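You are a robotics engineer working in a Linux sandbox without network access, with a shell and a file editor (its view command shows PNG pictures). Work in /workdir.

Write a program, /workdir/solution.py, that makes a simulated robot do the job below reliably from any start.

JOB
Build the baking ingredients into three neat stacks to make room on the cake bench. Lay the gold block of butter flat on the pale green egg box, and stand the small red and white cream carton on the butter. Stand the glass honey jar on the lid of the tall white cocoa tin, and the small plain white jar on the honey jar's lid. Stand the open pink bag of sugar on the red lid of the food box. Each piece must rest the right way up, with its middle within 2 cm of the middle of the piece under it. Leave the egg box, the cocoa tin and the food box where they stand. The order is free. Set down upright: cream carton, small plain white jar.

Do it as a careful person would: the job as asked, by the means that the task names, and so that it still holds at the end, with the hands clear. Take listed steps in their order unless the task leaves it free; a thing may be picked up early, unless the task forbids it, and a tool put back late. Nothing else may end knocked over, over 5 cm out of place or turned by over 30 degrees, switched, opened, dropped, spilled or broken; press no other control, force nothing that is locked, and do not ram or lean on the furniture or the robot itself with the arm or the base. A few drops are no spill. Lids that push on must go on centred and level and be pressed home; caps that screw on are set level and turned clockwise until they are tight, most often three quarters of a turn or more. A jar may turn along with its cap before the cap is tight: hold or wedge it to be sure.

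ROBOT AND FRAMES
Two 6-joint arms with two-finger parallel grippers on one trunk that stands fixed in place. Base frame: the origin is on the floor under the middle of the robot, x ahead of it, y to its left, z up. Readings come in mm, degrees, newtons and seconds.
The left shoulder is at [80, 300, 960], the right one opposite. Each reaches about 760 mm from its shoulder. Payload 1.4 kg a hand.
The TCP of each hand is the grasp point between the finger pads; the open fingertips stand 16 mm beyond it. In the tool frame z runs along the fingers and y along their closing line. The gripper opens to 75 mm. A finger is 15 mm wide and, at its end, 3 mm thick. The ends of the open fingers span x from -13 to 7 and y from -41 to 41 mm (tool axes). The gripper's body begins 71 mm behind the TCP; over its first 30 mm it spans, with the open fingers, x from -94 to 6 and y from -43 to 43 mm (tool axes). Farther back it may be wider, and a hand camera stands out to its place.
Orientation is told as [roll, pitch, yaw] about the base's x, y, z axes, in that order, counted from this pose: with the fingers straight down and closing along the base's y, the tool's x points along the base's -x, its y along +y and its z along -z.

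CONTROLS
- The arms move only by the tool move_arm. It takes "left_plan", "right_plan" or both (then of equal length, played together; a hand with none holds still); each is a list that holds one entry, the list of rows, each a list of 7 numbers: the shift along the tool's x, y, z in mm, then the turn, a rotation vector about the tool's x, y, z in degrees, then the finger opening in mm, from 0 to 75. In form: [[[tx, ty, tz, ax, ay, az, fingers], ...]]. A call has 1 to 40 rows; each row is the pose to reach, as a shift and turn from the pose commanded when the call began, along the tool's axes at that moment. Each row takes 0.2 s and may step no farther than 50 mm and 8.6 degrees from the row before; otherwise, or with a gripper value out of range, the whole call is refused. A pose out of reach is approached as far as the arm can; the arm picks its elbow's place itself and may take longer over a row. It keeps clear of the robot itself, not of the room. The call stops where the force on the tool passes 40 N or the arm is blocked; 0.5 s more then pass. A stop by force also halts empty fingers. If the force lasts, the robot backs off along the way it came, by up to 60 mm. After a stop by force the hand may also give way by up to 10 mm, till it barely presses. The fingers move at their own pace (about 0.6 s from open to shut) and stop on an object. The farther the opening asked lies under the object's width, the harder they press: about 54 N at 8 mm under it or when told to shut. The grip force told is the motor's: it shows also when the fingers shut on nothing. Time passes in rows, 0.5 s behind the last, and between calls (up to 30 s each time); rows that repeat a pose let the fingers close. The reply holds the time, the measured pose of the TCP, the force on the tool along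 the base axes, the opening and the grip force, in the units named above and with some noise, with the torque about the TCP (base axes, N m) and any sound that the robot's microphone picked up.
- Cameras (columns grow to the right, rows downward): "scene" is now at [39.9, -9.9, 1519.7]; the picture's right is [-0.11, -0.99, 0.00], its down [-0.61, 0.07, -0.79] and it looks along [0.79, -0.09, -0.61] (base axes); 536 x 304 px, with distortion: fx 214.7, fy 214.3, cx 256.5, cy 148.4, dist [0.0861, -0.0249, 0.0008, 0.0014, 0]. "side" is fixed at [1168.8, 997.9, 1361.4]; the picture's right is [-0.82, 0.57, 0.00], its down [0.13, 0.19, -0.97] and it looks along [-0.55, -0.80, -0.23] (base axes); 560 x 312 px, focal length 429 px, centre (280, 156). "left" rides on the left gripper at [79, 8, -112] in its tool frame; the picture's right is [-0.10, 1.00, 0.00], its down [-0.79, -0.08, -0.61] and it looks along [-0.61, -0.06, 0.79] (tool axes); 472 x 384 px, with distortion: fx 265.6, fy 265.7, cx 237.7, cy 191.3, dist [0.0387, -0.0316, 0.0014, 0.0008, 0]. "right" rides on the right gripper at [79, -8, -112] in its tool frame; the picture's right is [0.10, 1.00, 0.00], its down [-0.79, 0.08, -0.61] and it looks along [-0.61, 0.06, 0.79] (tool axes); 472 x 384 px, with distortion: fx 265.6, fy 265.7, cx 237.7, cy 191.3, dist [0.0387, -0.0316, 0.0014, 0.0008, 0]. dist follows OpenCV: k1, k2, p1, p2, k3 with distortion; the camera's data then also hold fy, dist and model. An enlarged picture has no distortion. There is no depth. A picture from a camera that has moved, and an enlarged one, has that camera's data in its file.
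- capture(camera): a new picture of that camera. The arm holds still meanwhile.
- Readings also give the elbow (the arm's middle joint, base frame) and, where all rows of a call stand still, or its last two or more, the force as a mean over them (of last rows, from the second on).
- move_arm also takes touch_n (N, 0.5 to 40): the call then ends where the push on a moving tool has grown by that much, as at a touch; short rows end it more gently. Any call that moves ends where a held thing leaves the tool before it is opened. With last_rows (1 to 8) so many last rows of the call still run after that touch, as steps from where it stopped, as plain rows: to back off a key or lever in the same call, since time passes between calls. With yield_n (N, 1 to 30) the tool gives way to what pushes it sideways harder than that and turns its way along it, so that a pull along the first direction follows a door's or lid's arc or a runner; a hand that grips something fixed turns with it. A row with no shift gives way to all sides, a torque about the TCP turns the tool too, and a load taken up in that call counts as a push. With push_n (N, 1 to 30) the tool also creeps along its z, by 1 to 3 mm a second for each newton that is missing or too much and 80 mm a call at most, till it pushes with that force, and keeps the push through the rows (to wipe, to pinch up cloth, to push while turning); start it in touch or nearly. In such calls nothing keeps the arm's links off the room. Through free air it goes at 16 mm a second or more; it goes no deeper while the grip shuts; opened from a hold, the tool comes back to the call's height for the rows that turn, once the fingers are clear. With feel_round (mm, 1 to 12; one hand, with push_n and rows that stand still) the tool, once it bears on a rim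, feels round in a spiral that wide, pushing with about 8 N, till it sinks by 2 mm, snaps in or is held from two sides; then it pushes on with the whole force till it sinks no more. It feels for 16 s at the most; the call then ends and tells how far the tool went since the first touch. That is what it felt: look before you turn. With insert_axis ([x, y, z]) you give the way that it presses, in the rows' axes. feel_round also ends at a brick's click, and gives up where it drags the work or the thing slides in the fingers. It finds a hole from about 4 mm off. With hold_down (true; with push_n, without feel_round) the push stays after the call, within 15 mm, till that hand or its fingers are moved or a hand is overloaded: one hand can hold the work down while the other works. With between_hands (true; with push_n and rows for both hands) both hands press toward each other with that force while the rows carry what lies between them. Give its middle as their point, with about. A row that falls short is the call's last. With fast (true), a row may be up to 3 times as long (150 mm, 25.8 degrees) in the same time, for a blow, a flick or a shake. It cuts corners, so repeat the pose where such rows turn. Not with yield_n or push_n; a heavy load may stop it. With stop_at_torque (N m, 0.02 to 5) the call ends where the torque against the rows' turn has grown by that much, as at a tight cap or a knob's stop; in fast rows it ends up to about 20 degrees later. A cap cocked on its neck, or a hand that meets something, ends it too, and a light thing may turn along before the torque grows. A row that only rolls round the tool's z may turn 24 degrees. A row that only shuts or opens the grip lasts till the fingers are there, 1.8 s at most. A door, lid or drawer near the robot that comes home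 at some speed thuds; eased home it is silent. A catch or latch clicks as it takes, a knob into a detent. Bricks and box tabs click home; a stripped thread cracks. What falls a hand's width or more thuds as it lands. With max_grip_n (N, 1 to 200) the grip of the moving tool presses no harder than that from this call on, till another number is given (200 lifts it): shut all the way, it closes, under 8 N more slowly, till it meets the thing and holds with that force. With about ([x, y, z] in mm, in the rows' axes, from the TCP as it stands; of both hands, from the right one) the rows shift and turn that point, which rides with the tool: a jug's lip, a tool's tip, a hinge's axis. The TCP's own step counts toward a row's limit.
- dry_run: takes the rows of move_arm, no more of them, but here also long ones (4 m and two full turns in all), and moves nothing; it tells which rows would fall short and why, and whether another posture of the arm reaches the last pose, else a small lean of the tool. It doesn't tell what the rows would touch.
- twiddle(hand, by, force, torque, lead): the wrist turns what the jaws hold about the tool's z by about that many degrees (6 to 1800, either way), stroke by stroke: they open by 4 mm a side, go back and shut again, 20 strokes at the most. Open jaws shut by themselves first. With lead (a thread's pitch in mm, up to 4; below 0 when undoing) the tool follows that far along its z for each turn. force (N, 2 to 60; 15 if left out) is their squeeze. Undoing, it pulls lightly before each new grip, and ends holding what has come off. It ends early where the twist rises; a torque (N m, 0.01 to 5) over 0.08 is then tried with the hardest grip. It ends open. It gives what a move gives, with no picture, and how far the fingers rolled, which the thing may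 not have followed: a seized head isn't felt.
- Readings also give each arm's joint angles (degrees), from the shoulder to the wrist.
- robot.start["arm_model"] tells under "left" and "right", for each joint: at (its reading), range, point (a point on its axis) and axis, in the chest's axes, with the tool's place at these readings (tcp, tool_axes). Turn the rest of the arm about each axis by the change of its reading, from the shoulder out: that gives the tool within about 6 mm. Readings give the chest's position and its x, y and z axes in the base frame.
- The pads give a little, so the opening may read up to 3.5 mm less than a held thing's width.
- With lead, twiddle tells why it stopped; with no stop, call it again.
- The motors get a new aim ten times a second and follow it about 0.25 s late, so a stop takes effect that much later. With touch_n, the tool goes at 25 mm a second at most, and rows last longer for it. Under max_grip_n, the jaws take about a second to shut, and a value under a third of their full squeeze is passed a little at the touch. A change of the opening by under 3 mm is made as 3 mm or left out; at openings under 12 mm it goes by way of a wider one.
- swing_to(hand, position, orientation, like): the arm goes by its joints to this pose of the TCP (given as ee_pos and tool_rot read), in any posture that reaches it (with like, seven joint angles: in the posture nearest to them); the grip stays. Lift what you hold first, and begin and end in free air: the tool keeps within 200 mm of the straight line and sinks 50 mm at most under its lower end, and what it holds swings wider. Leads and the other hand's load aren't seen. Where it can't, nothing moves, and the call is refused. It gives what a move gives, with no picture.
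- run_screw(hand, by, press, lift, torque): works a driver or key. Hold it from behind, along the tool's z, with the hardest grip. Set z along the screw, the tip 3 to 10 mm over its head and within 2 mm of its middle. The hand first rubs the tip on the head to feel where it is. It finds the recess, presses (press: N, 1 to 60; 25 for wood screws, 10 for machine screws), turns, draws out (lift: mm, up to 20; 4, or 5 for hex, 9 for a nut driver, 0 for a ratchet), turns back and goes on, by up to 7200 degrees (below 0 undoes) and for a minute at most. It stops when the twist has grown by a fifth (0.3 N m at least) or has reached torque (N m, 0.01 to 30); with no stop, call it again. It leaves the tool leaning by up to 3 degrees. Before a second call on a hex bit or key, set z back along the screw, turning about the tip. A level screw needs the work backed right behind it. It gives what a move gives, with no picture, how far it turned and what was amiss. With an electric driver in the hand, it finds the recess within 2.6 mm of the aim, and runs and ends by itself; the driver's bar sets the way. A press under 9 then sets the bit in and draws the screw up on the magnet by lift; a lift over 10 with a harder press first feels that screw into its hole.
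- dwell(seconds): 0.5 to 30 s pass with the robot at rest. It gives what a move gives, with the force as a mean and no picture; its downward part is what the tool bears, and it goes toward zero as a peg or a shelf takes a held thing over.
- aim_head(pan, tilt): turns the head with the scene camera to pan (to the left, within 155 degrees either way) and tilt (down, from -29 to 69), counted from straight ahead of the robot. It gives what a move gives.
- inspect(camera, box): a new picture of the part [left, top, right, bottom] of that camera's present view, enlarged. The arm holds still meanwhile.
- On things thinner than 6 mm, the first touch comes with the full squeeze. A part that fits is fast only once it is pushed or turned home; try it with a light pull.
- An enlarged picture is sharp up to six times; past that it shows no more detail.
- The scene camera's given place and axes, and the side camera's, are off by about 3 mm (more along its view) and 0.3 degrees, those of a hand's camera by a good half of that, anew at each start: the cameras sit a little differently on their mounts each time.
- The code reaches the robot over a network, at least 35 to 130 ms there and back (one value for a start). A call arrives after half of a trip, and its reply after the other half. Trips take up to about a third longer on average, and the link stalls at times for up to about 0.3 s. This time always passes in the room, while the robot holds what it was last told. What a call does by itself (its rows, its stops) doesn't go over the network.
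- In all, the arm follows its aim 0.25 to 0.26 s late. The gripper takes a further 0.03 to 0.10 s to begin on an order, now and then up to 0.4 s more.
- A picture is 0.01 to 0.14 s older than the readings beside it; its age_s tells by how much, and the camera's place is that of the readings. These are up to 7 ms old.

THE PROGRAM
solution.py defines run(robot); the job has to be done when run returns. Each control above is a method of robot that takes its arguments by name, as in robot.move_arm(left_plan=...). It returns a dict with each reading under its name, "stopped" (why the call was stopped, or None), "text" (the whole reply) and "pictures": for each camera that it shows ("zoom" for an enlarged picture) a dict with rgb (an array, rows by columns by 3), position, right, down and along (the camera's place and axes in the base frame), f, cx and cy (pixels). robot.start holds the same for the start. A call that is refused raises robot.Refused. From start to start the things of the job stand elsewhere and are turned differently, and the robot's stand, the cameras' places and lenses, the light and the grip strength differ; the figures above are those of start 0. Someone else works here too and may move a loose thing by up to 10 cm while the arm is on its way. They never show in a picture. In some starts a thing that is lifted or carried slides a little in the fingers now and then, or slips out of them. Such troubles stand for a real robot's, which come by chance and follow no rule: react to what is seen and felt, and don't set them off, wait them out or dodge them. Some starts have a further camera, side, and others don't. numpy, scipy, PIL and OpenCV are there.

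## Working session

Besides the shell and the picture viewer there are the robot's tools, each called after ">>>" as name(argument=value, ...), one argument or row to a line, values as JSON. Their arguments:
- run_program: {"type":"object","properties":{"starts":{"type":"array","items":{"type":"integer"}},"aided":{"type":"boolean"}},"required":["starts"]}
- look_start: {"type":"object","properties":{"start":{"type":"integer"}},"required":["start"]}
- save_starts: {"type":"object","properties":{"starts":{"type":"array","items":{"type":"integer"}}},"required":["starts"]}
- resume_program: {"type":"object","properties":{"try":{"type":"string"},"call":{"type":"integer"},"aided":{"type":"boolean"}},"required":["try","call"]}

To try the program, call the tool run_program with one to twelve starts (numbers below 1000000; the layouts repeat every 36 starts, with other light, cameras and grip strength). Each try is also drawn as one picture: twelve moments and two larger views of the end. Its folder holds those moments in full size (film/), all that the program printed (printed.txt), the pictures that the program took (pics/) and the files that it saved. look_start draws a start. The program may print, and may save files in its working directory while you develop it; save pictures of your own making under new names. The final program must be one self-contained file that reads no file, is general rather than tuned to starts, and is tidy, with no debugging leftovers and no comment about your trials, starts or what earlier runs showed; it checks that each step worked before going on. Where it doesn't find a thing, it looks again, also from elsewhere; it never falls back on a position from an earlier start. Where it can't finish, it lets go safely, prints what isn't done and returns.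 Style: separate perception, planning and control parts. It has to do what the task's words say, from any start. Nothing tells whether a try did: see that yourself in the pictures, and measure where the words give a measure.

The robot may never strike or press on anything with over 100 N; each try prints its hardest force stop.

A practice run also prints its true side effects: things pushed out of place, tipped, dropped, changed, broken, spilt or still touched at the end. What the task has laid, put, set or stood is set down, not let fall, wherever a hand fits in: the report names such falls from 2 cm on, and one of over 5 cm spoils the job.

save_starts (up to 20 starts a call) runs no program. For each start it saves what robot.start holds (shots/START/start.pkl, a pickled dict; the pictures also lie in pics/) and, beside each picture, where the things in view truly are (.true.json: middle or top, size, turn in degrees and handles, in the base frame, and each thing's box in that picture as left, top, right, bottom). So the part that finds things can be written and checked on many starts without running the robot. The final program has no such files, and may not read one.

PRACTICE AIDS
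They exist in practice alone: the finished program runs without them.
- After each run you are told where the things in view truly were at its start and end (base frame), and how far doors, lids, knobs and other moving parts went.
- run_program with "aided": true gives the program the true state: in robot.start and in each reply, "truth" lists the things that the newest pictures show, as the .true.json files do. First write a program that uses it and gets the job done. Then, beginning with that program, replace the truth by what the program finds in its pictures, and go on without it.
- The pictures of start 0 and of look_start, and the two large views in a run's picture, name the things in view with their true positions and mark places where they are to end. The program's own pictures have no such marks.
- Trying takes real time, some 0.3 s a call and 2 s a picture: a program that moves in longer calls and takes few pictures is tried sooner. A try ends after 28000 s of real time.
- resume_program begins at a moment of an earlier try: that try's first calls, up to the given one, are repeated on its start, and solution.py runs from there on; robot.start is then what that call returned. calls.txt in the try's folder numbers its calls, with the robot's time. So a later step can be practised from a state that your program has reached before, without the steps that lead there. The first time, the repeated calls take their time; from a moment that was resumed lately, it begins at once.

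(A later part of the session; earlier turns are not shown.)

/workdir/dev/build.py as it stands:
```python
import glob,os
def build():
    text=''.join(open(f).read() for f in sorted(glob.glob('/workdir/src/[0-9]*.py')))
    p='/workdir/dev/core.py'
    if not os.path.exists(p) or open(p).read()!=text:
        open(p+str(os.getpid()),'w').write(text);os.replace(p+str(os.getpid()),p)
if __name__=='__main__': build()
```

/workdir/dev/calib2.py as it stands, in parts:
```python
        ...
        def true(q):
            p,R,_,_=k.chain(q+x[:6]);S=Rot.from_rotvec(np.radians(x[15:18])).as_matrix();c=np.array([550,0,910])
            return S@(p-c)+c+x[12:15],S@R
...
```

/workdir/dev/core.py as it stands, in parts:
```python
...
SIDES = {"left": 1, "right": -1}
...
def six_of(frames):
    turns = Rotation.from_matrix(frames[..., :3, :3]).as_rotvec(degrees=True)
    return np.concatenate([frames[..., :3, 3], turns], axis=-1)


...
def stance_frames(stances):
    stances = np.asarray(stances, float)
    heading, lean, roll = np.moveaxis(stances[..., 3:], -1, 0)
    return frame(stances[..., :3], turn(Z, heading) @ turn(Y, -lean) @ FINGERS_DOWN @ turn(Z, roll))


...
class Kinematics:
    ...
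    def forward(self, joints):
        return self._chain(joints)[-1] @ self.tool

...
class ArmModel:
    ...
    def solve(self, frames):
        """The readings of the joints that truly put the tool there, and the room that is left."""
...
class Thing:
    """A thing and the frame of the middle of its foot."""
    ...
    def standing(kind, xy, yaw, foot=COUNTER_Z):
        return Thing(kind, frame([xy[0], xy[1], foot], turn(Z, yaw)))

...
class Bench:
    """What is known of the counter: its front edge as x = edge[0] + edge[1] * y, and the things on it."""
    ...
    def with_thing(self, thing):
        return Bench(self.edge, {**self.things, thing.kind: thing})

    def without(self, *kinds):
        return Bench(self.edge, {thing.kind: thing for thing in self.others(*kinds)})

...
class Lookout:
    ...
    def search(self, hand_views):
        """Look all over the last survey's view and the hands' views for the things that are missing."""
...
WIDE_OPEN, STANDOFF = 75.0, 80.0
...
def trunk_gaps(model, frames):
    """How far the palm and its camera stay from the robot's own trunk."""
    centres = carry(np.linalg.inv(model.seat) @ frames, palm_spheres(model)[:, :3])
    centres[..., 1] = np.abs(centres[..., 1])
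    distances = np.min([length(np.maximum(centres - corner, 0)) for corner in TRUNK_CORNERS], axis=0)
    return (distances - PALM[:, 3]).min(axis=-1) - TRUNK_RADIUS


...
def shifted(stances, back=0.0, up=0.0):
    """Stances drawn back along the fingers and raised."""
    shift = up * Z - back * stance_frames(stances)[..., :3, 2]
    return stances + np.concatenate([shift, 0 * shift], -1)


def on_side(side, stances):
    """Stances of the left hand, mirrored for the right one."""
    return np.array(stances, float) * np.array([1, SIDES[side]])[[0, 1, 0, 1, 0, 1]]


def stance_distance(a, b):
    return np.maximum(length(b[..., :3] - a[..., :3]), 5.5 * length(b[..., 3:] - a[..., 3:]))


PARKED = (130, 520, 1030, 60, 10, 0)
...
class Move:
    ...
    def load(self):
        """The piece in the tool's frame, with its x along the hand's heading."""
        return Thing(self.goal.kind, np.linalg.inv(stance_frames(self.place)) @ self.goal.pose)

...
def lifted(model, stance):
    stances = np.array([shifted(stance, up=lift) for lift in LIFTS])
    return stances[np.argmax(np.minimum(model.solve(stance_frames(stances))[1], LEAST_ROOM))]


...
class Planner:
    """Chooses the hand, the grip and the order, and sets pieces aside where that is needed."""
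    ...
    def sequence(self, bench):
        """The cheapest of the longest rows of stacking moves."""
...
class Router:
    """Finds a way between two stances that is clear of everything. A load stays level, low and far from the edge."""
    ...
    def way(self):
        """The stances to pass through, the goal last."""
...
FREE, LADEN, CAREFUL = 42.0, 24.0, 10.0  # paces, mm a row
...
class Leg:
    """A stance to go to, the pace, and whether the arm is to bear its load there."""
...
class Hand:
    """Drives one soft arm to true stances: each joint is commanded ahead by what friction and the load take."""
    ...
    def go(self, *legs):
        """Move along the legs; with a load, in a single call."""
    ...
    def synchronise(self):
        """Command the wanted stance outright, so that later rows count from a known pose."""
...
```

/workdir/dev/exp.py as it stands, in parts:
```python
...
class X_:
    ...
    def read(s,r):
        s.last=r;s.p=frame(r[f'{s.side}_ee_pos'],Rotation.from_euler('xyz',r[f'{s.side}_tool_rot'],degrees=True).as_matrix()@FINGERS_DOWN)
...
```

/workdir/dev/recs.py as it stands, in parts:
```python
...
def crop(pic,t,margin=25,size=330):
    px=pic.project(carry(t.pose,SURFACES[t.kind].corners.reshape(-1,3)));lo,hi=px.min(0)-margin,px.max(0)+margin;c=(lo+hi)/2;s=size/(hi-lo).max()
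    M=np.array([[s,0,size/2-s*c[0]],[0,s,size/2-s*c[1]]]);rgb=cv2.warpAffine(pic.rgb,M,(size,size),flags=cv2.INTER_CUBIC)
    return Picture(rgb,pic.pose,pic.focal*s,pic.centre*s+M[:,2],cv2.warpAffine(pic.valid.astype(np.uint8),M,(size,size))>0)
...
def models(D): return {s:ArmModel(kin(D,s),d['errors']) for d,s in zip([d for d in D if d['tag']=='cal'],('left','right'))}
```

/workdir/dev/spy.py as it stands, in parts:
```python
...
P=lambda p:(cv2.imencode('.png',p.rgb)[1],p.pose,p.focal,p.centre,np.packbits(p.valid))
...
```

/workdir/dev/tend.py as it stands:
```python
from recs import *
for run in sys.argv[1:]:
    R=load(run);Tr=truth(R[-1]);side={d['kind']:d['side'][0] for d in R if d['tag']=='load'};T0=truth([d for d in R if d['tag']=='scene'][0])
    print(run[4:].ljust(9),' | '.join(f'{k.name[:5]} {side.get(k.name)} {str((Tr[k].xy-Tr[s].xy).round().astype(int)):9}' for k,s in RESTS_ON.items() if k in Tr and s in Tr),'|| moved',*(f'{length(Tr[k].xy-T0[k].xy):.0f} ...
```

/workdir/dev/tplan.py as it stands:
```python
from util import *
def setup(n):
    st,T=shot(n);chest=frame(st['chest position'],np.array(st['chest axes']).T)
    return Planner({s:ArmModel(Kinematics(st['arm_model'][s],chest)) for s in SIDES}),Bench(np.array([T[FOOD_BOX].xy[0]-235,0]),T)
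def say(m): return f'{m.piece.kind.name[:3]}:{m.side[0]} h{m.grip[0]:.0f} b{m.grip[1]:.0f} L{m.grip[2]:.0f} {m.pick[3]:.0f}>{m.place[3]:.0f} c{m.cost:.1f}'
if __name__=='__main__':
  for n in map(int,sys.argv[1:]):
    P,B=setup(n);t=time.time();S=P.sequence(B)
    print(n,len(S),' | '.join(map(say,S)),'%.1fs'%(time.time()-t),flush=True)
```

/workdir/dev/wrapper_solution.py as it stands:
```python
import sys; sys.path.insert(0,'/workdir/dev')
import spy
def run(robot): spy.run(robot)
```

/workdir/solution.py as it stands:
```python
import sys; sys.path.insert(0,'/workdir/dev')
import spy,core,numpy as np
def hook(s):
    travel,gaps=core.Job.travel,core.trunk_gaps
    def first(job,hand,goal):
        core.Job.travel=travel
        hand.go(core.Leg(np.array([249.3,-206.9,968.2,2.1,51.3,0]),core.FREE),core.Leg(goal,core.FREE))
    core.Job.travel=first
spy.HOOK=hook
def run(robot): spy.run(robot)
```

```bash
cd /workdir; cp dev/wrapper_solution.py solution.py; grep -A9 -m1 " MOVE" runs/029_start223/log.txt | cut -c1-200; tail -7 runs/029_start223/log.txt; export OMP_NUM_THREADS=1; cd dev; timeout 250 python3 tend.py $(cd ../runs; ls -d 027_start* | grep -v 223) | cut -c1-200
```

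```text
[ 121.4 #72] MOVE honey jar:right grip[50.  0. 60.] pick[ 406.  -163.8  960.    18. ] place[ 592.1 -233.5 1088.5    6. ] cost 0.0
      ! right hand out of reach, approached as far as the arm can row 10 (row 10: the arm would meet the robot's body; short by 26.0 mm and 6.0 degrees)
Trying again: the right arm fell short.
[ 167.4 #75]   go 1 10.0 r at[ 181.9 -307.4 1058.4] err[ 0.1  0.4  2.8  0.  -0.3  0.3] dq[ 0.2  0.3 -0.4  0.4  0.5  0.1] gap 2  open 74.9 f[-0.5 -2.4 -3. ]
[ 170.8 #76]   go 2 42.0 r at[ 129.9 -518.6 1029.7] err[ 0.1 -1.4  0.3  0.   0.2  0.1] dq[ 0.   0.7 -0.7  0.4  0.5 -0. ] gap 2  open 74.9 f[ 0.   3.3 -2.6]
[ 171.6 #83] SURVEY ~food  0.99 | ~cream 1.00 | ~bag o 0.99 | ~cocoa 1.00 | follow honey [-4.   0.3  0. ] | ~butte 1.00 | ~egg b 1.00 | ~small 0.99
[ 171.6 #83] MOVE honey jar:right grip[50.  0. 75.] pick[ 404.  -164.7  960.    18. ] place[ 592.1 -233.5 1088.5    6. ] cost 0.0
[ 185.0 #84]   go 3 42.0 r at[ 329.5 -186.9  976.6] err[ 1.  -1.7  4.1 -0.  -0.7 -0.4] dq[-0.4  0.2  0.5 -0.6 -0.5 -0.4] gap 3  open 74.9 f[-1.3  0.7  2.4]
[ 186.0 #85]   go 1 10.0 r at[ 330.5 -189.3  981.6] err[ 0.1  0.8 -0.9 -0.2  0.1  0.4] dq[-0.2 -0.3 -0.6 -0.1  0.  -0.4] gap 7  open 74.9 f[-1.   0.4 -2.8]
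[ 186.0 #85]  settled 1.2 F [2.7 3.  6.  5.4 3.3 3.1] b [ 0.3 -0.8 -0.1 -1.4 -1.3 -0.9]
[ 393.0 #219] MOVE None
The bag of sugar stands on the food box, 2 mm from its middle.
The butter stands on the egg box, 4 mm from its middle.
The cream carton stands on the butter, 3 mm from its middle.
The honey jar stands on the cocoa tin, 1 mm from its middle.
The small jar stands on the honey jar, 2 mm from its middle.
[ 393.0 #219] END cpu 83.368444378
start110  bag o r [ 2 -3]   | butte l [-2  1]   | cream l [ 2 -1]   | honey r [ 1 -1]   | small r [ 3 -2]   || moved 0 0 0
start111  bag o r [ 3 -3]   | butte l [ 3 -3]   | cream l [ 2 -1]   | honey r [ 1 -1]   | small r [ 6 -3]   || moved 0 1 0
start148  bag o r [ 0 -3]   | butte l [-2  2]   | cream l [-4  4]   | honey r [3 1]     | small r [1 2]     || moved 0 0 0
start185  bag o r [ 1 -2]   | butte l [-2 -1]   | cream l [0 2]     | honey r [-2 -1]   | small r [-2  0]   || moved 0 0 0
start260  bag o r [0 5]     | butte l [0 1]     | cream l [1 0]     | honey r [ 1 -2]   | small r [-3  1]   || moved 0 1 0
start297  bag o l [3 3]     | butte l [2 1]     | cream l [1 0]     | honey r [ 1 -7]   | small r [ 7 -3]   || moved 0 0 0
start334  bag o r [ 1 -2]   | butte l [-4  0]   | cream l [-2  1]   | honey r [-1 -1]   | small r [3 1]     || moved 0 0 0
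start372  bag o r [ 1 -2]   | butte l [-2  0]   | cream l [-1 -1]   | honey r [-1 -2]   | small r [-3  0]   || moved 0 0 0
start409  bag o r [ 3 -1]   | butte l [ 1 -1]   | cream r [-1 -2]   | honey r [-1 -1]   | small r [-2 -3]   || moved 0 4 0
start446  bag o l [0 3]     | butte l [-3  0]   | cream l [ 3 -1]   | honey r [-2 -1]   | small r [0 2]     || moved 0 0 0
start484  bag o r [ 1 -1]   | butte l [0 2]     | cream l [0 2]     | honey r [-1  0]   | small r [0 2]     || moved 0 0 0
```

```bash
cd /workdir/dev; export OMP_NUM_THREADS=1; cat > t35.py <<'EOF'
from recs import *
from tplan import setup
M=models(load('029_start223'));out=[];rng=np.random.default_rng(int(sys.argv[1]))
for n in map(int,sys.argv[1:]):
    _,B=setup(n);P=Planner(M)
    B=Bench(B.edge,{k:Thing.standing(k,t.xy+rng.normal(size=2)*2,t.yaw) for k,t in B.things.items()})
    for m in P.sequence(B):
        mod=M[m.side];park=on_side(m.side,PARKED);t=time.time()
        try:
            a=Router(mod,park,shifted(m.pick,back=STANDOFF),B).way()
            b=Router(mod,lifted(mod,m.pick),lifted(mod,m.place),B.without(m.piece.kind),m.load).way()
            B=B.with_thing(m.goal)
            c=Router(mod,shifted(m.place,back=STANDOFF),park,B).way()
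        except Trouble as e: print(n,m.piece.kind.name,e);B=B.with_thing(m.goal);continue
        kn=np.array([park,*a,m.pick,lifted(mod,m.pick),*b,m.place,shifted(m.place,back=STANDOFF),*c])
        d=stance_distance(kn[:-1],kn[1:]);cnt=1+(d/d.sum()*(40-len(d))).astype(int)
        st=np.concatenate([np.linspace(p,q,k+1)[1:] for p,q,k in zip(kn,kn[1:],cnt)])
        out.append((n,m.piece.kind.name,m.side,st,mod.kinematics.forward(mod.solve(stance_frames(st))[0]),d.sum(),trunk_gaps(mod,stance_frames(st)).min()))
pickle.dump(out,open(f'../tmp/cycles_{sys.argv[1]}.pkl','wb'))
print(len(out),'longest',max(o[5] for o in out),'least trunk gap',min(o[6] for o in out))
EOF
(timeout 560 python3 t35.py 0 1 2 3 4 5 6 7 8 9 10 11 > ../tmp/a.txt 2>&1 &) ; timeout 560 python3 t35.py 12 13 14 15 16 17 18 19 20 21 22 23 > ../tmp/b.txt 2>&1; sleep 15; cat ../tmp/a.txt ../tmp/b.txt | cut -c1-250
cat > probe_cycles.py <<'EOF'
import sys,pickle; sys.path.insert(0,'/workdir/dev')
from core import *
def run(robot):
    hands={s:Hand(robot,s) for s in SIDES}
    for hand in hands.values():
        back = hand.stance - [60, 0, 0, 0, 0, 0]
        hand.go(*(Leg(stance, FREE) for stance in (back, shifted(back, up=100), on_side(hand.side, PARKED))))
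        hand.synchronise()
    ok=0
    for f in (0,12):
      for n,name,side,st,poses,_,_ in pickle.load(open(f'/workdir/tmp/cycles_{f}.pkl','rb')):
        rows=[[*r,75] for r in six_of(np.linalg.inv(hands[side].command)@poses).round(3).tolist()]
        try: t=robot.dry_run(**{side+'_plan':[rows]})['text']
        except robot.Refused as e: t='refused '+str(e)
        if 'every row' in t: ok+=1
        else: print(n,name,side,t[:200])
    print('fine',ok)
EOF
cat > ../solution.py <<'EOF'
import sys; sys.path.insert(0,'/workdir/dev')
import probe_cycles
def run(robot): probe_cycles.run(robot)
EOF
ls ../tmp/cycles*
```

```text
60 longest 2085.4425173630766 least trunk gap 24.362892805134095
60 longest 1971.717470792465 least trunk gap 20.597277007163427
../tmp/cycles_0.pkl
../tmp/cycles_12.pkl
```

>>> run_program(
  starts=[223],
  aided=true,
)

```text
start 223: the program ran to its end; ended at 26 s after 124 calls; force stops 0; side effects: none; picture: runs/030_start223/film.png
truly, at the start (base frame, mm): butter pack middle [421.0, 38.0, 930.0], turned 0.0 degrees; egg box middle [590.0, 164.0, 945.0], turned -101.0 degrees; light cream carton middle [413.0, 140.0, 976.0], turned -122.0 degrees; honey jar middle [408.0, -165.0, 958.0], turned -109.0 degrees; lid middle [596.0, -232.0, 1030.0], turned 79.0 degrees; small jar middle [480.0, -280.0, 943.0], turned -90.0 degrees; lid middle [408.0, -165.0, 1002.0], turned -109.0 degrees; bag of sugar middle [444.0, -71.0, 979.0], turned 0.0 degrees; lid middle [610.0, -40.0, 969.0], turned -90.0 degrees; jar lid middle [480.0, -280.0, 973.0], turned -90.0 degrees; lid middle [413.0, 140.0, 1041.0], turned -122.0 degrees; cocoa tin middle [596.0, -232.0, 973.0], turned 79.0 degrees; top tool unit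 drawer middle [612.0, -285.0, 780.0], slid to 0.0 (shut 0.0, open 475.0); second tool unit drawer middle [612.0, -285.0, 636.0], slid to 0.0 (shut 0.0, open 475.0); food box middle [610.0, -40.0, 940.0], turned -90.0 degrees; right tin cupboard door middle [414.0, 166.0, 511.0], turned to 0.0 degrees (shut 0.0, open 108.0)
truly, at the end (base frame, mm): butter pack middle [421.0, 38.0, 930.0], turned 0.0 degrees; egg box middle [590.0, 164.0, 945.0], turned -101.0 degrees; light cream carton middle [413.0, 140.0, 976.0], turned -122.0 degrees; honey jar middle [408.0, -165.0, 958.0], turned -109.0 degrees; lid middle [596.0, -232.0, 1030.0], turned 79.0 degrees; small jar middle [480.0, -280.0, 943.0], turned -90.0 degrees; lid middle [408.0, -165.0, 1002.0], turned -109.0 degrees; bag of sugar middle [444.0, -71.0, 979.0], turned 0.0 degrees; lid middle [610.0, -40.0, 969.0], turned -90.0 degrees; jar lid middle [480.0, -280.0, 973.0], turned -90.0 degrees
truly, parts that move: top tool unit drawer slides from 0 (shut) to 475 (open) mm: 0 at the start, 0 to 0 on the way, 0 at the end; second tool unit drawer slides from 0 (shut) to 475 (open) mm: 0 at the start, 0 to 0 on the way, 0 at the end; right tin cupboard door turns from 0 (shut) to 108 (open) degrees: 0 at the start, 0 to 0 on the way, 0 at the end
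fine 120
```

```bash
cd /workdir; export OMP_NUM_THREADS=1; python3 dev/build.py && cp dev/core.py solution.py; awk 'length>120' solution.py | wc -l; python3 - <<'EOF'
import ast,re
src=open('/workdir/solution.py').read();tree=ast.parse(src)
names=set()
for n in ast.walk(tree):
    if isinstance(n,(ast.FunctionDef,ast.ClassDef)): names.add(n.name)
    elif isinstance(n,ast.Name) and isinstance(n.ctx,ast.Store): names.add(n.id)
    elif isinstance(n,ast.Attribute) and isinstance(n.ctx,ast.Store): names.add(n.attr)
    elif isinstance(n,ast.alias): names.add(n.asname or n.name)
print('used once:',[n for n in names if len(re.findall(r'\b'+n+r'\b',src))<2])
print([l for l in src.splitlines() if re.search(r'open\(|truth|pickle|/workdir|sys\.|print\(',l)])
EOF
wc -l solution.py; cp -r src tmp/src_run031
```

```text
0
used once: ['run']
['    def footprint(self):', '                print(f"Trying again: {trouble}.")', '                print(f"The {kind.name} stands on the {support.name}, {off_centre:.0f} mm from its middle.")', '                print(f"Not done: the {kind.name} does not stand on the middle of the {support.name}.")', '        print(f"Giving up: {trouble}.")']
1863 solution.py
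```

>>> run_program(
  starts=[521,558,595,632,649,688,727,771],
)

```text
start 521: the program ran to its end; ended at 407 s after 255 calls; force stops 0; side effects: none; picture: runs/031_start521/film.png
truly, at the start (base frame, mm): butter pack middle [480.0, 108.0, 930.0], turned 0.0 degrees; egg box middle [619.0, 218.0, 945.0], turned 95.0 degrees; light cream carton middle [467.0, 208.0, 976.0], turned 121.0 degrees; honey jar middle [533.0, -180.0, 958.0], turned 163.0 degrees; lid middle [650.0, -228.0, 1030.0], turned 145.0 degrees; small jar middle [530.0, -280.0, 943.0], turned -90.0 degrees; lid middle [533.0, -180.0, 1002.0], turned 163.0 degrees; bag of sugar middle [520.0, -85.0, 979.0], turned 0.0 degrees; lid middle [660.0, -40.0, 969.0], turned -90.0 degrees; lid middle [467.0, 208.0, 1041.0], turned 121.0 degrees; jar lid middle [530.0, -280.0, 973.0], turned -90.0 degrees; cocoa tin middle [650.0, -228.0, 973.0], turned 145.0 degrees; top tool unit drawer middle [662.0, -285.0, 780.0], slid to 0.0 (shut 0.0, open 475.0); right tin cupboard door middle [464.0, 166.0, 511.0], turned to 0.0 degrees (shut 0.0, open 108.0); second tool unit drawer middle [662.0, -285.0, 636.0], slid to 0.0 (shut 0.0, open 475.0); left tin cupboard door middle [464.0, 464.0, 511.0], turned to 0.0 degrees (shut 0.0, open 108.0)
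truly, at the end (base frame, mm): butter pack middle [618.0, 217.0, 1000.0], turned -47.0 degrees; egg box middle [619.0, 218.0, 945.0], turned 95.0 degrees; light cream carton middle [615.0, 213.0, 1086.0], turned 168.0 degrees; honey jar middle [647.0, -230.0, 1087.0], turned 163.0 degrees; lid middle [650.0, -228.0, 1030.0], turned 145.0 degrees; small jar middle [648.0, -231.0, 1172.0], turned -79.0 degrees; lid middle [647.0, -230.0, 1132.0], turned 163.0 degrees; bag of sugar middle [657.0, -43.0, 1047.0], turned 24.0 degrees; lid middle [660.0, -40.0, 969.0], turned -90.0 degrees
truly, parts that move: top tool unit drawer slides from 0 (shut) to 475 (open) mm: 0 at the start, 0 to 0 on the way, 0 at the end; right tin cupboard door turns from 0 (shut) to 108 (open) degrees: 0 at the start, 0 to 0 on the way, 0 at the end; second tool unit drawer slides from 0 (shut) to 475 (open) mm: 0 at the start, 0 to 0 on the way, 0 at the end; left tin cupboard door turns from 0 (shut) to 108 (open) degrees: 0 at the start, 0 to 0 on the way, 0 at the end; turntable plate turns from 0 (shut) to 360 (open) degrees: 0 at the start, 0 to 0 on the way, 0 at the end
Trying again: the bag of sugar slipped out of the fingers.
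The bag of sugar stands on the food box, 6 mm from its middle.
The butter stands on the egg box, 1 mm from its middle.
The cream carton stands on the butter, 5 mm from its middle.
The honey jar stands on the cocoa tin, 2 mm from its middle.
The small jar stands on the honey jar, 2 mm from its middle.

start 558: the program ran to its end; ended at 365 s after 213 calls; force stops 0; side effects: none; picture: runs/031_start558/film.png
truly, at the start (base frame, mm): butter pack middle [554.0, -12.0, 930.0], turned 0.0 degrees; egg box middle [561.0, 116.0, 945.0], turned 167.0 degrees; light cream carton middle [524.0, 271.0, 976.0], turned -10.0 degrees; honey jar middle [560.0, -230.0, 958.0], turned -90.0 degrees; lid middle [685.0, -320.0, 1030.0], turned -109.0 degrees; small jar middle [580.0, -330.0, 943.0], turned -90.0 degrees; lid middle [560.0, -230.0, 1002.0], turned -90.0 degrees; bag of sugar middle [549.0, -151.0, 979.0], turned 0.0 degrees; lid middle [710.0, -90.0, 969.0], turned -90.0 degrees; jar lid middle [580.0, -330.0, 973.0], turned -90.0 degrees; lid middle [524.0, 271.0, 1041.0], turned -10.0 degrees; cocoa tin middle [685.0, -320.0, 973.0], turned -109.0 degrees; top tool unit drawer middle [712.0, -335.0, 780.0], slid to 0.0 (shut 0.0, open 475.0); food box middle [710.0, -90.0, 940.0], turned -90.0 degrees; second tool unit drawer middle [712.0, -335.0, 636.0], slid to 0.0 (shut 0.0, open 475.0); left tin cupboard door middle [514.0, 414.0, 511.0], turned to 0.0 degrees (shut 0.0, open 108.0)
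truly, at the end (base frame, mm): butter pack middle [562.0, 116.0, 1000.0], turned 43.0 degrees; egg box middle [561.0, 116.0, 945.0], turned 167.0 degrees; light cream carton middle [561.0, 116.0, 1086.0], turned -18.0 degrees; honey jar middle [682.0, -322.0, 1087.0], turned -97.0 degrees; lid middle [685.0, -320.0, 1030.0], turned -109.0 degrees; small jar middle [688.0, -323.0, 1172.0], turned -84.0 degrees; lid middle [682.0, -322.0, 1132.0], turned -97.0 degrees; bag of sugar middle [710.0, -90.0, 1047.0], turned 18.0 degrees; lid middle [710.0, -90.0, 969.0], turned -90.0 degrees
truly, parts that move: top tool unit drawer slides from 0 (shut) to 475 (open) mm: 0 at the start, 0 to 0 on the way, 0 at the end; second tool unit drawer slides from 0 (shut) to 475 (open) mm: 0 at the start, 0 to 0 on the way, 0 at the end; left tin cupboard door turns from 0 (shut) to 108 (open) degrees: 0 at the start, 0 to 0 on the way, 0 at the end; turntable plate turns from 0 (shut) to 360 (open) degrees: 0 at the start, 0 to 0 on the way, 0 at the end
The bag of sugar stands on the food box, 2 mm from its middle.
The butter stands on the egg box, 1 mm from its middle.
The cream carton stands on the butter, 2 mm from its middle.
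The honey jar stands on the cocoa tin, 5 mm from its middle.
The small jar stands on the honey jar, 7 mm from its middle.

start 595: the program ran to its end; ended at 402 s after 248 calls; force stops 0; side effects: none; picture: runs/031_start595/film.png
truly, at the start (base frame, mm): butter pack middle [572.0, 161.0, 930.0], turned 0.0 degrees; egg box middle [619.0, 283.0, 945.0], turned -174.0 degrees; light cream carton middle [461.0, 291.0, 976.0], turned -110.0 degrees; honey jar middle [527.0, -114.0, 958.0], turned 137.0 degrees; lid middle [669.0, -152.0, 1030.0], turned -22.0 degrees; small jar middle [530.0, -230.0, 943.0], turned -90.0 degrees; lid middle [527.0, -114.0, 1002.0], turned 137.0 degrees; bag of sugar middle [501.0, 10.0, 979.0], turned 0.0 degrees; lid middle [660.0, 10.0, 969.0], turned -90.0 degrees; lid middle [461.0, 291.0, 1041.0], turned -110.0 degrees; jar lid middle [530.0, -230.0, 973.0], turned -90.0 degrees; top tool unit drawer middle [662.0, -235.0, 780.0], slid to 0.0 (shut 0.0, open 475.0); cocoa tin middle [669.0, -152.0, 973.0], turned -22.0 degrees; right tin cupboard door middle [464.0, 216.0, 511.0], turned to 0.0 degrees (shut 0.0, open 108.0); food box middle [660.0, 10.0, 940.0], turned -90.0 degrees; second tool unit drawer middle [662.0, -235.0, 636.0], slid to 0.0 (shut 0.0, open 475.0)
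truly, at the end (base frame, mm): butter pack middle [619.0, 284.0, 1000.0], turned -24.0 degrees; egg box middle [619.0, 283.0, 945.0], turned -174.0 degrees; light cream carton middle [618.0, 282.0, 1086.0], turned -90.0 degrees; honey jar middle [666.0, -153.0, 1087.0], turned 144.0 degrees; lid middle [669.0, -152.0, 1030.0], turned -22.0 degrees; small jar middle [663.0, -155.0, 1172.0], turned -78.0 degrees; lid middle [666.0, -153.0, 1132.0], turned 144.0 degrees; bag of sugar middle [661.0, 12.0, 1047.0], turned -25.0 degrees; lid middle [660.0, 10.0, 969.0], turned -90.0 degrees
truly, parts that move: top tool unit drawer slides from 0 (shut) to 475 (open) mm: 0 at the start, 0 to 0 on the way, 0 at the end; right tin cupboard door turns from 0 (shut) to 108 (open) degrees: 0 at the start, 0 to 0 on the way, 0 at the end; second tool unit drawer slides from 0 (shut) to 475 (open) mm: 0 at the start, 0 to 0 on the way, 0 at the end; turntable plate turns from 0 (shut) to 360 (open) degrees: 0 at the start, 0 to 0 on the way, 0 at the end
Trying again: the butter slipped out of the fingers.
The bag of sugar stands on the food box, 1 mm from its middle.
The butter stands on the egg box, 1 mm from its middle.
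The cream carton stands on the butter, 4 mm from its middle.
The honey jar stands on the cocoa tin, 3 mm from its middle.
The small jar stands on the honey jar, 4 mm from its middle.

start 632: the program ran to its end; ended at 341 s after 212 calls; force stops 0; side effects: none; picture: runs/031_start632/film.png
truly, at the start (base frame, mm): butter pack middle [601.0, -57.0, 930.0], turned 0.0 degrees; egg box middle [699.0, 139.0, 945.0], turned 103.0 degrees; light cream carton middle [533.0, 209.0, 976.0], turned -92.0 degrees; honey jar middle [571.0, -247.0, 958.0], turned -11.0 degrees; lid middle [694.0, -358.0, 1030.0], turned -85.0 degrees; small jar middle [580.0, -330.0, 943.0], turned -90.0 degrees; lid middle [571.0, -247.0, 1002.0], turned -11.0 degrees; bag of sugar middle [572.0, -142.0, 979.0], turned 0.0 degrees; lid middle [710.0, -90.0, 969.0], turned -90.0 degrees; jar lid middle [580.0, -330.0, 973.0], turned -90.0 degrees; lid middle [533.0, 209.0, 1041.0], turned -92.0 degrees; cocoa tin middle [694.0, -358.0, 973.0], turned -85.0 degrees; top tool unit drawer middle [712.0, -335.0, 780.0], slid to 0.0 (shut 0.0, open 475.0); food box middle [710.0, -90.0, 940.0], turned -90.0 degrees; second tool unit drawer middle [712.0, -335.0, 636.0], slid to 0.0 (shut 0.0, open 475.0); left tin cupboard door middle [514.0, 414.0, 511.0], turned to 0.0 degrees (shut 0.0, open 108.0)
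truly, at the end (base frame, mm): butter pack middle [697.0, 136.0, 1000.0], turned 18.0 degrees; egg box middle [699.0, 139.0, 945.0], turned 103.0 degrees; light cream carton middle [694.0, 136.0, 1086.0], turned -102.0 degrees; honey jar middle [694.0, -360.0, 1087.0], turned -11.0 degrees; lid middle [694.0, -358.0, 1030.0], turned -85.0 degrees; small jar middle [695.0, -361.0, 1172.0], turned -90.0 degrees; lid middle [694.0, -360.0, 1132.0], turned -11.0 degrees; bag of sugar middle [711.0, -88.0, 1047.0], turned 19.0 degrees; lid middle [709.0, -90.0, 969.0], turned -90.0 degrees
truly, parts that move: top tool unit drawer slides from 0 (shut) to 475 (open) mm: 0 at the start, 0 to 0 on the way, 0 at the end; second tool unit drawer slides from 0 (shut) to 475 (open) mm: 0 at the start, 0 to 0 on the way, 0 at the end; left tin cupboard door turns from 0 (shut) to 108 (open) degrees: 0 at the start, 0 to 0 on the way, 0 at the end; turntable plate turns from 0 (shut) to 360 (open) degrees: 0 at the start, 0 to 3 on the way, 3 at the end
The bag of sugar stands on the food box, 3 mm from its middle.
The butter stands on the egg box, 2 mm from its middle.
The cream carton stands on the butter, 3 mm from its middle.
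The honey jar stands on the cocoa tin, 2 mm from its middle.
The small jar stands on the honey jar, 3 mm from its middle.

start 649: the program ran to its end; ended at 358 s after 214 calls; force stops 0; side effects: none; picture: runs/031_start649/film.png
truly, at the start (base frame, mm): butter pack middle [494.0, 47.0, 930.0], turned 0.0 degrees; egg box middle [538.0, 161.0, 945.0], turned -176.0 degrees; light cream carton middle [452.0, 273.0, 976.0], turned -109.0 degrees; honey jar middle [424.0, -159.0, 958.0], turned -133.0 degrees; lid middle [573.0, -355.0, 1030.0], turned 156.0 degrees; small jar middle [480.0, -280.0, 943.0], turned -90.0 degrees; lid middle [424.0, -159.0, 1002.0], turned -133.0 degrees; bag of sugar middle [442.0, -57.0, 979.0], turned 0.0 degrees; lid middle [610.0, -40.0, 969.0], turned -90.0 degrees; jar lid middle [480.0, -280.0, 973.0], turned -90.0 degrees; lid middle [452.0, 273.0, 1041.0], turned -109.0 degrees; cocoa tin middle [573.0, -355.0, 973.0], turned 156.0 degrees; top tool unit drawer middle [612.0, -285.0, 780.0], slid to 0.0 (shut 0.0, open 475.0); second tool unit drawer middle [612.0, -285.0, 636.0], slid to 0.0 (shut 0.0, open 475.0); left tin cupboard door middle [414.0, 464.0, 511.0], turned to 0.0 degrees (shut 0.0, open 108.0); food box middle [610.0, -40.0, 940.0], turned -90.0 degrees
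truly, at the end (base frame, mm): butter pack middle [537.0, 160.0, 1000.0], turned 6.0 degrees; egg box middle [538.0, 161.0, 945.0], turned -176.0 degrees; light cream carton middle [538.0, 166.0, 1086.0], turned -109.0 degrees; honey jar middle [574.0, -352.0, 1087.0], turned -166.0 degrees; lid middle [573.0, -355.0, 1030.0], turned 155.0 degrees; small jar middle [573.0, -350.0, 1172.0], turned -103.0 degrees; lid middle [574.0, -352.0, 1132.0], turned -166.0 degrees; bag of sugar middle [608.0, -43.0, 1047.0], turned 23.0 degrees; lid middle [610.0, -40.0, 969.0], turned -90.0 degrees
truly, parts that move: top tool unit drawer slides from 0 (shut) to 475 (open) mm: 0 at the start, 0 to 0 on the way, 0 at the end; second tool unit drawer slides from 0 (shut) to 475 (open) mm: 0 at the start, 0 to 0 on the way, 0 at the end; left tin cupboard door turns from 0 (shut) to 108 (open) degrees: 0 at the start, 0 to 0 on the way, 0 at the end; turntable plate turns from 0 (shut) to 360 (open) degrees: 0 at the start, 0 to 0 on the way, 0 at the end
The bag of sugar stands on the food box, 4 mm from its middle.
The butter stands on the egg box, 5 mm from its middle.
The cream carton stands on the butter, 2 mm from its middle.
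The honey jar stands on the cocoa tin, 4 mm from its middle.
The small jar stands on the honey jar, 2 mm from its middle.

start 688: the program ran to its end; ended at 368 s after 221 calls; force stops 0; side effects: none; picture: runs/031_start688/film.png
truly, at the start (base frame, mm): butter pack middle [414.0, 31.0, 930.0], turned 0.0 degrees; egg box middle [593.0, 184.0, 945.0], turned 88.0 degrees; light cream carton middle [469.0, 164.0, 976.0], turned 1.0 degrees; honey jar middle [472.0, -175.0, 958.0], turned 88.0 degrees; lid middle [574.0, -221.0, 1030.0], turned -166.0 degrees; small jar middle [480.0, -280.0, 943.0], turned -90.0 degrees; lid middle [472.0, -175.0, 1002.0], turned 88.0 degrees; bag of sugar middle [494.0, -73.0, 979.0], turned 0.0 degrees; lid middle [610.0, -40.0, 969.0], turned -90.0 degrees; jar lid middle [480.0, -280.0, 973.0], turned -90.0 degrees; lid middle [469.0, 164.0, 1041.0], turned 1.0 degrees; cocoa tin middle [574.0, -221.0, 973.0], turned -166.0 degrees; top tool unit drawer middle [612.0, -285.0, 780.0], slid to 0.0 (shut 0.0, open 475.0); second tool unit drawer middle [612.0, -285.0, 636.0], slid to 0.0 (shut 0.0, open 475.0); food box middle [610.0, -40.0, 940.0], turned -90.0 degrees; right tin cupboard door middle [414.0, 166.0, 511.0], turned to 0.0 degrees (shut 0.0, open 108.0)
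truly, at the end (base frame, mm): butter pack middle [593.0, 186.0, 1000.0], turned -13.0 degrees; egg box middle [593.0, 184.0, 945.0], turned 88.0 degrees; light cream carton middle [593.0, 185.0, 1086.0], turned -6.0 degrees; honey jar middle [576.0, -221.0, 1087.0], turned 88.0 degrees; lid middle [574.0, -221.0, 1030.0], turned -166.0 degrees; small jar middle [575.0, -221.0, 1172.0], turned -84.0 degrees; lid middle [576.0, -221.0, 1132.0], turned 88.0 degrees; bag of sugar middle [610.0, -41.0, 1047.0], turned 23.0 degrees; lid middle [610.0, -40.0, 969.0], turned -90.0 degrees
truly, parts that move: top tool unit drawer slides from 0 (shut) to 475 (open) mm: 0 at the start, 0 to 0 on the way, 0 at the end; second tool unit drawer slides from 0 (shut) to 475 (open) mm: 0 at the start, 0 to 0 on the way, 0 at the end; right tin cupboard door turns from 0 (shut) to 108 (open) degrees: 0 at the start, 0 to 0 on the way, 0 at the end; turntable plate turns from 0 (shut) to 360 (open) degrees: 0 at the start, 0 to 0 on the way, -0 at the end
The bag of sugar stands on the food box, 3 mm from its middle.
The butter stands on the egg box, 2 mm from its middle.
The cream carton stands on the butter, 3 mm from its middle.
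The honey jar stands on the cocoa tin, 1 mm from its middle.
The small jar stands on the honey jar, 3 mm from its middle.

start 727: the program ran to its end; ended at 357 s after 211 calls; force stops 0; side effects: none; picture: runs/031_start727/film.png
truly, at the start (base frame, mm): butter pack middle [421.0, 38.0, 930.0], turned 0.0 degrees; egg box middle [590.0, 164.0, 945.0], turned -101.0 degrees; light cream carton middle [413.0, 140.0, 976.0], turned -122.0 degrees; honey jar middle [408.0, -165.0, 958.0], turned -109.0 degrees; lid middle [596.0, -232.0, 1030.0], turned 79.0 degrees; small jar middle [480.0, -280.0, 943.0], turned -90.0 degrees; lid middle [408.0, -165.0, 1002.0], turned -109.0 degrees; bag of sugar middle [444.0, -71.0, 979.0], turned 0.0 degrees; lid middle [610.0, -40.0, 969.0], turned -90.0 degrees; jar lid middle [480.0, -280.0, 973.0], turned -90.0 degrees; lid middle [413.0, 140.0, 1041.0], turned -122.0 degrees; cocoa tin middle [596.0, -232.0, 973.0], turned 79.0 degrees; top tool unit drawer middle [612.0, -285.0, 780.0], slid to 0.0 (shut 0.0, open 475.0); second tool unit drawer middle [612.0, -285.0, 636.0], slid to 0.0 (shut 0.0, open 475.0); food box middle [610.0, -40.0, 940.0], turned -90.0 degrees; right tin cupboard door middle [414.0, 166.0, 511.0], turned to 0.0 degrees (shut 0.0, open 108.0)
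truly, at the end (base frame, mm): butter pack middle [592.0, 164.0, 1000.0], turned -36.0 degrees; egg box middle [590.0, 164.0, 945.0], turned -101.0 degrees; light cream carton middle [591.0, 163.0, 1086.0], turned -102.0 degrees; honey jar middle [598.0, -228.0, 1087.0], turned -115.0 degrees; lid middle [596.0, -232.0, 1030.0], turned 79.0 degrees; small jar middle [603.0, -231.0, 1172.0], turned -85.0 degrees; lid middle [598.0, -228.0, 1132.0], turned -115.0 degrees; bag of sugar middle [611.0, -42.0, 1047.0], turned 24.0 degrees; lid middle [610.0, -40.0, 969.0], turned -90.0 degrees
truly, parts that move: top tool unit drawer slides from 0 (shut) to 475 (open) mm: 0 at the start, 0 to 0 on the way, 0 at the end; second tool unit drawer slides from 0 (shut) to 475 (open) mm: 0 at the start, 0 to 0 on the way, 0 at the end; right tin cupboard door turns from 0 (shut) to 108 (open) degrees: 0 at the start, 0 to 0 on the way, 0 at the end; turntable plate turns from 0 (shut) to 360 (open) degrees: -0.4 at the start, -0.4 to -0.4 on the way, -0.4 at the end
The bag of sugar stands on the food box, 3 mm from its middle.
The butter stands on the egg box, 2 mm from its middle.
The cream carton stands on the butter, 1 mm from its middle.
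The honey jar stands on the cocoa tin, 6 mm from its middle.
The small jar stands on the honey jar, 6 mm from its middle.

start 771: the program ran to its end; ended at 360 s after 231 calls; force stops 0; side effects: none; picture: runs/031_start771/film.png
truly, at the start (base frame, mm): butter pack middle [595.0, 48.0, 930.0], turned 0.0 degrees; egg box middle [643.0, 297.0, 945.0], turned 113.0 degrees; light cream carton middle [508.0, 264.0, 976.0], turned 44.0 degrees; honey jar middle [584.0, -140.0, 958.0], turned -95.0 degrees; lid middle [693.0, -197.0, 1030.0], turned 144.0 degrees; small jar middle [580.0, -230.0, 943.0], turned -90.0 degrees; lid middle [584.0, -140.0, 1002.0], turned -95.0 degrees; bag of sugar middle [513.0, -50.0, 979.0], turned 0.0 degrees; lid middle [710.0, 10.0, 969.0], turned -90.0 degrees; jar lid middle [580.0, -230.0, 973.0], turned -90.0 degrees; lid middle [508.0, 264.0, 1041.0], turned 44.0 degrees; cocoa tin middle [693.0, -197.0, 973.0], turned 144.0 degrees; top tool unit drawer middle [712.0, -235.0, 780.0], slid to 0.0 (shut 0.0, open 475.0); second tool unit drawer middle [712.0, -235.0, 636.0], slid to 0.0 (shut 0.0, open 475.0); right tin cupboard door middle [514.0, 216.0, 511.0], turned to 0.0 degrees (shut 0.0, open 108.0); food box middle [710.0, 10.0, 940.0], turned -90.0 degrees
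truly, at the end (base frame, mm): butter pack middle [644.0, 297.0, 1000.0], turned -42.0 degrees; egg box middle [643.0, 297.0, 945.0], turned 113.0 degrees; light cream carton middle [642.0, 295.0, 1086.0], turned 89.0 degrees; honey jar middle [691.0, -198.0, 1087.0], turned -83.0 degrees; lid middle [693.0, -197.0, 1030.0], turned 144.0 degrees; small jar middle [693.0, -198.0, 1172.0], turned -79.0 degrees; lid middle [691.0, -198.0, 1132.0], turned -83.0 degrees; bag of sugar middle [711.0, 7.0, 1047.0], turned 24.0 degrees; lid middle [710.0, 10.0, 969.0], turned -90.0 degrees
truly, parts that move: top tool unit drawer slides from 0 (shut) to 475 (open) mm: 0 at the start, 0 to 0 on the way, 0 at the end; second tool unit drawer slides from 0 (shut) to 475 (open) mm: 0 at the start, 0 to 0 on the way, 0 at the end; right tin cupboard door turns from 0 (shut) to 108 (open) degrees: 0 at the start, 0 to 0 on the way, 0 at the end; turntable plate turns from 0 (shut) to 360 (open) degrees: 0 at the start, 0 to 0 on the way, 0 at the end
The bag of sugar stands on the food box, 3 mm from its middle.
The butter stands on the egg box, 2 mm from its middle.
The cream carton stands on the butter, 4 mm from its middle.
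The honey jar stands on the cocoa tin, 1 mm from its middle.
The small jar stands on the honey jar, 2 mm from its middle.
```

View /workdir/runs/031_start632/film.png

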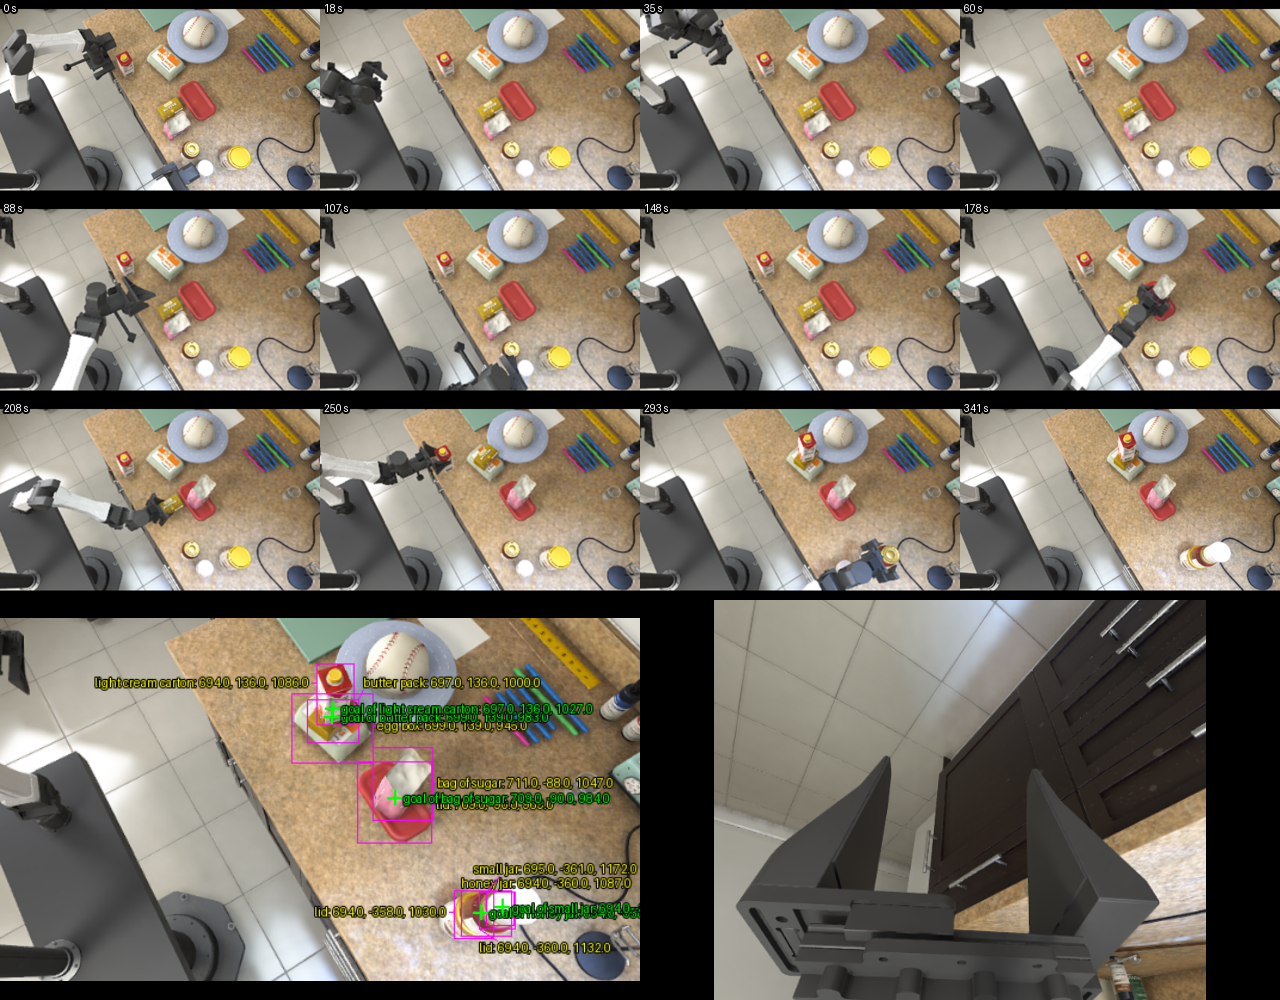

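```bash
cd /workdir; cmp dev/core.py solution.py && echo same; export OMP_NUM_THREADS=1; cd dev; timeout 100 python3 tplan.py 20; python3 - <<'EOF'
import json,glob
for f in glob.glob('/workdir/shots/20/pics/*scene*.true.json')+glob.glob('/workdir/shots/20/*scene*.true.json'):
    d=json.load(open(f));d=d if isinstance(d,list) else list(d.values())[0]
    print([(o['name'],o.get('centre'),o.get('size')) for o in d if any(w in o['name'] for w in('turn','cake','egg'))])
EOF
```

```text
same
20 5 bag:r h85 b0 L85 0>18 c1.0 | but:l h26 b20 L75 0>24 c6.9 | cre:l h75 b0 L85 -2>-12 c0.1 | hon:r h50 b0 L85 -6>-6 c1.3 | sma:r h27 b0 L80 -6>-6 c6.4 3.6sTraceback (most recent call last):
  File "<stdin>", line 4, in <module>
TypeError: 'float' object is not iterable
```

```bash
cd /workdir; export OMP_NUM_THREADS=1; python3 - <<'EOF'
import json,glob,collections
N=collections.Counter();ex={}
for f in glob.glob('/workdir/shots/*/**/*.true.json',recursive=True):
    d=json.load(open(f))
    L=d if isinstance(d,list) else next(v for v in d.values() if isinstance(v,list) and v and isinstance(v[0],dict)) if any(isinstance(v,list) and v and isinstance(v[0],dict) for v in d.values()) else []
    for o in L: N[o['name']]+=1;ex[o['name']]=(f,o)
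print(dict(N))
for n in ex:
    if 'turn' in n or 'cake' in n: print(ex[n])
EOF
ls runs/031_start632/pics | grep -v json | tr '\n' ' ' | cut -c1-1500
```

```text
{'butter pack': 96, 'egg box': 96, 'light cream carton': 96, 'honey jar': 96, 'lid': 384, 'small jar': 92, 'bag of sugar': 96, 'jar lid': 96, 'cocoa tin': 96, 'top tool unit drawer': 96, 'second tool unit drawer': 96, 'right tin cupboard door': 64, 'food box': 76, 'left tin cupboard door': 44}
000_left.png 000_right.png 000_scene.png 000_side.png 007_zoom.png 008_zoom.png 009_zoom.png 010_zoom.png 011_zoom.png 012_zoom.png 013_zoom.png 014_zoom.png 015_zoom.png 019_left.png 023_left.png 026_left.png 030_left.png 034_left.png 038_left.png 041_left.png 045_left.png 048_left.png 054_right.png 058_right.png 061_right.png 065_right.png 069_right.png 073_right.png 076_right.png 080_right.png 083_right.png 086_zoom.png 088_zoom.png 089_zoom.png 090_zoom.png 091_zoom.png 092_zoom.png 095_zoom.png 096_zoom.png 097_zoom.png 098_zoom.png 099_zoom.png 100_zoom.png 101_right.png 108_right.png 117_zoom.png 118_zoom.png 119_zoom.png 120_zoom.png 121_zoom.png 122_zoom.png 124_zoom.png 125_zoom.png 126_zoom.png 127_zoom.png 128_zoom.png 129_zoom.png 130_left.png 136_left.png 139_left.png 141_left.png 142_zoom.png 150_zoom.png 151_zoom.png 152_zoom.png 153_zoom.png 154_zoom.png 155_zoom.png 159_zoom.png 160_zoom.png 161_zoom.png 162_zoom.png 163_zoom.png 164_zoom.png 165_left.png 171_left.png 174_left.png 182_zoom.png 183_zoom.png 184_zoom.png 185_zoom.png 186_zoom.png 187_zoom.png 189_zoom.png 190_zoom.png 191_zoom.png 192_zoom.png 193_zoom.png 194_right.png 199_right.png 207_zoom.png 208_zoom.png 209_zoom.png 210_zoom.png 211_zoom.png 212_zoom.png 214_zoom.png 215_zoom.png 216_zoom.png 217_zoom.png 218_zoom.png 219_right.png 225_right.png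 227_right.png 229_right.png 230_zoom.png 238_zoom.png 239_zoom.png 240_zoom.png 241_zoom.png 242_zoom.png 243_zoom.png 
```

```bash
cd /workdir/runs/031_start632/pics; python3 - <<'EOF'
from PIL import Image
fs=['141_left.png','142_zoom.png','171_left.png','174_left.png','000_side.png']
W=Image.new('RGB',(1416,770))
for i,f in enumerate(fs):
    im=Image.open(f)
    if 'side' in f: im=im.crop((140,90,420,260)).resize((630,382))
    else: im.thumbnail((472,384))
    W.paste(im,((i%3)*472,(i//3)*385))
W.save('/workdir/tmp/m.png')
EOF
```

```text
(no output)
```

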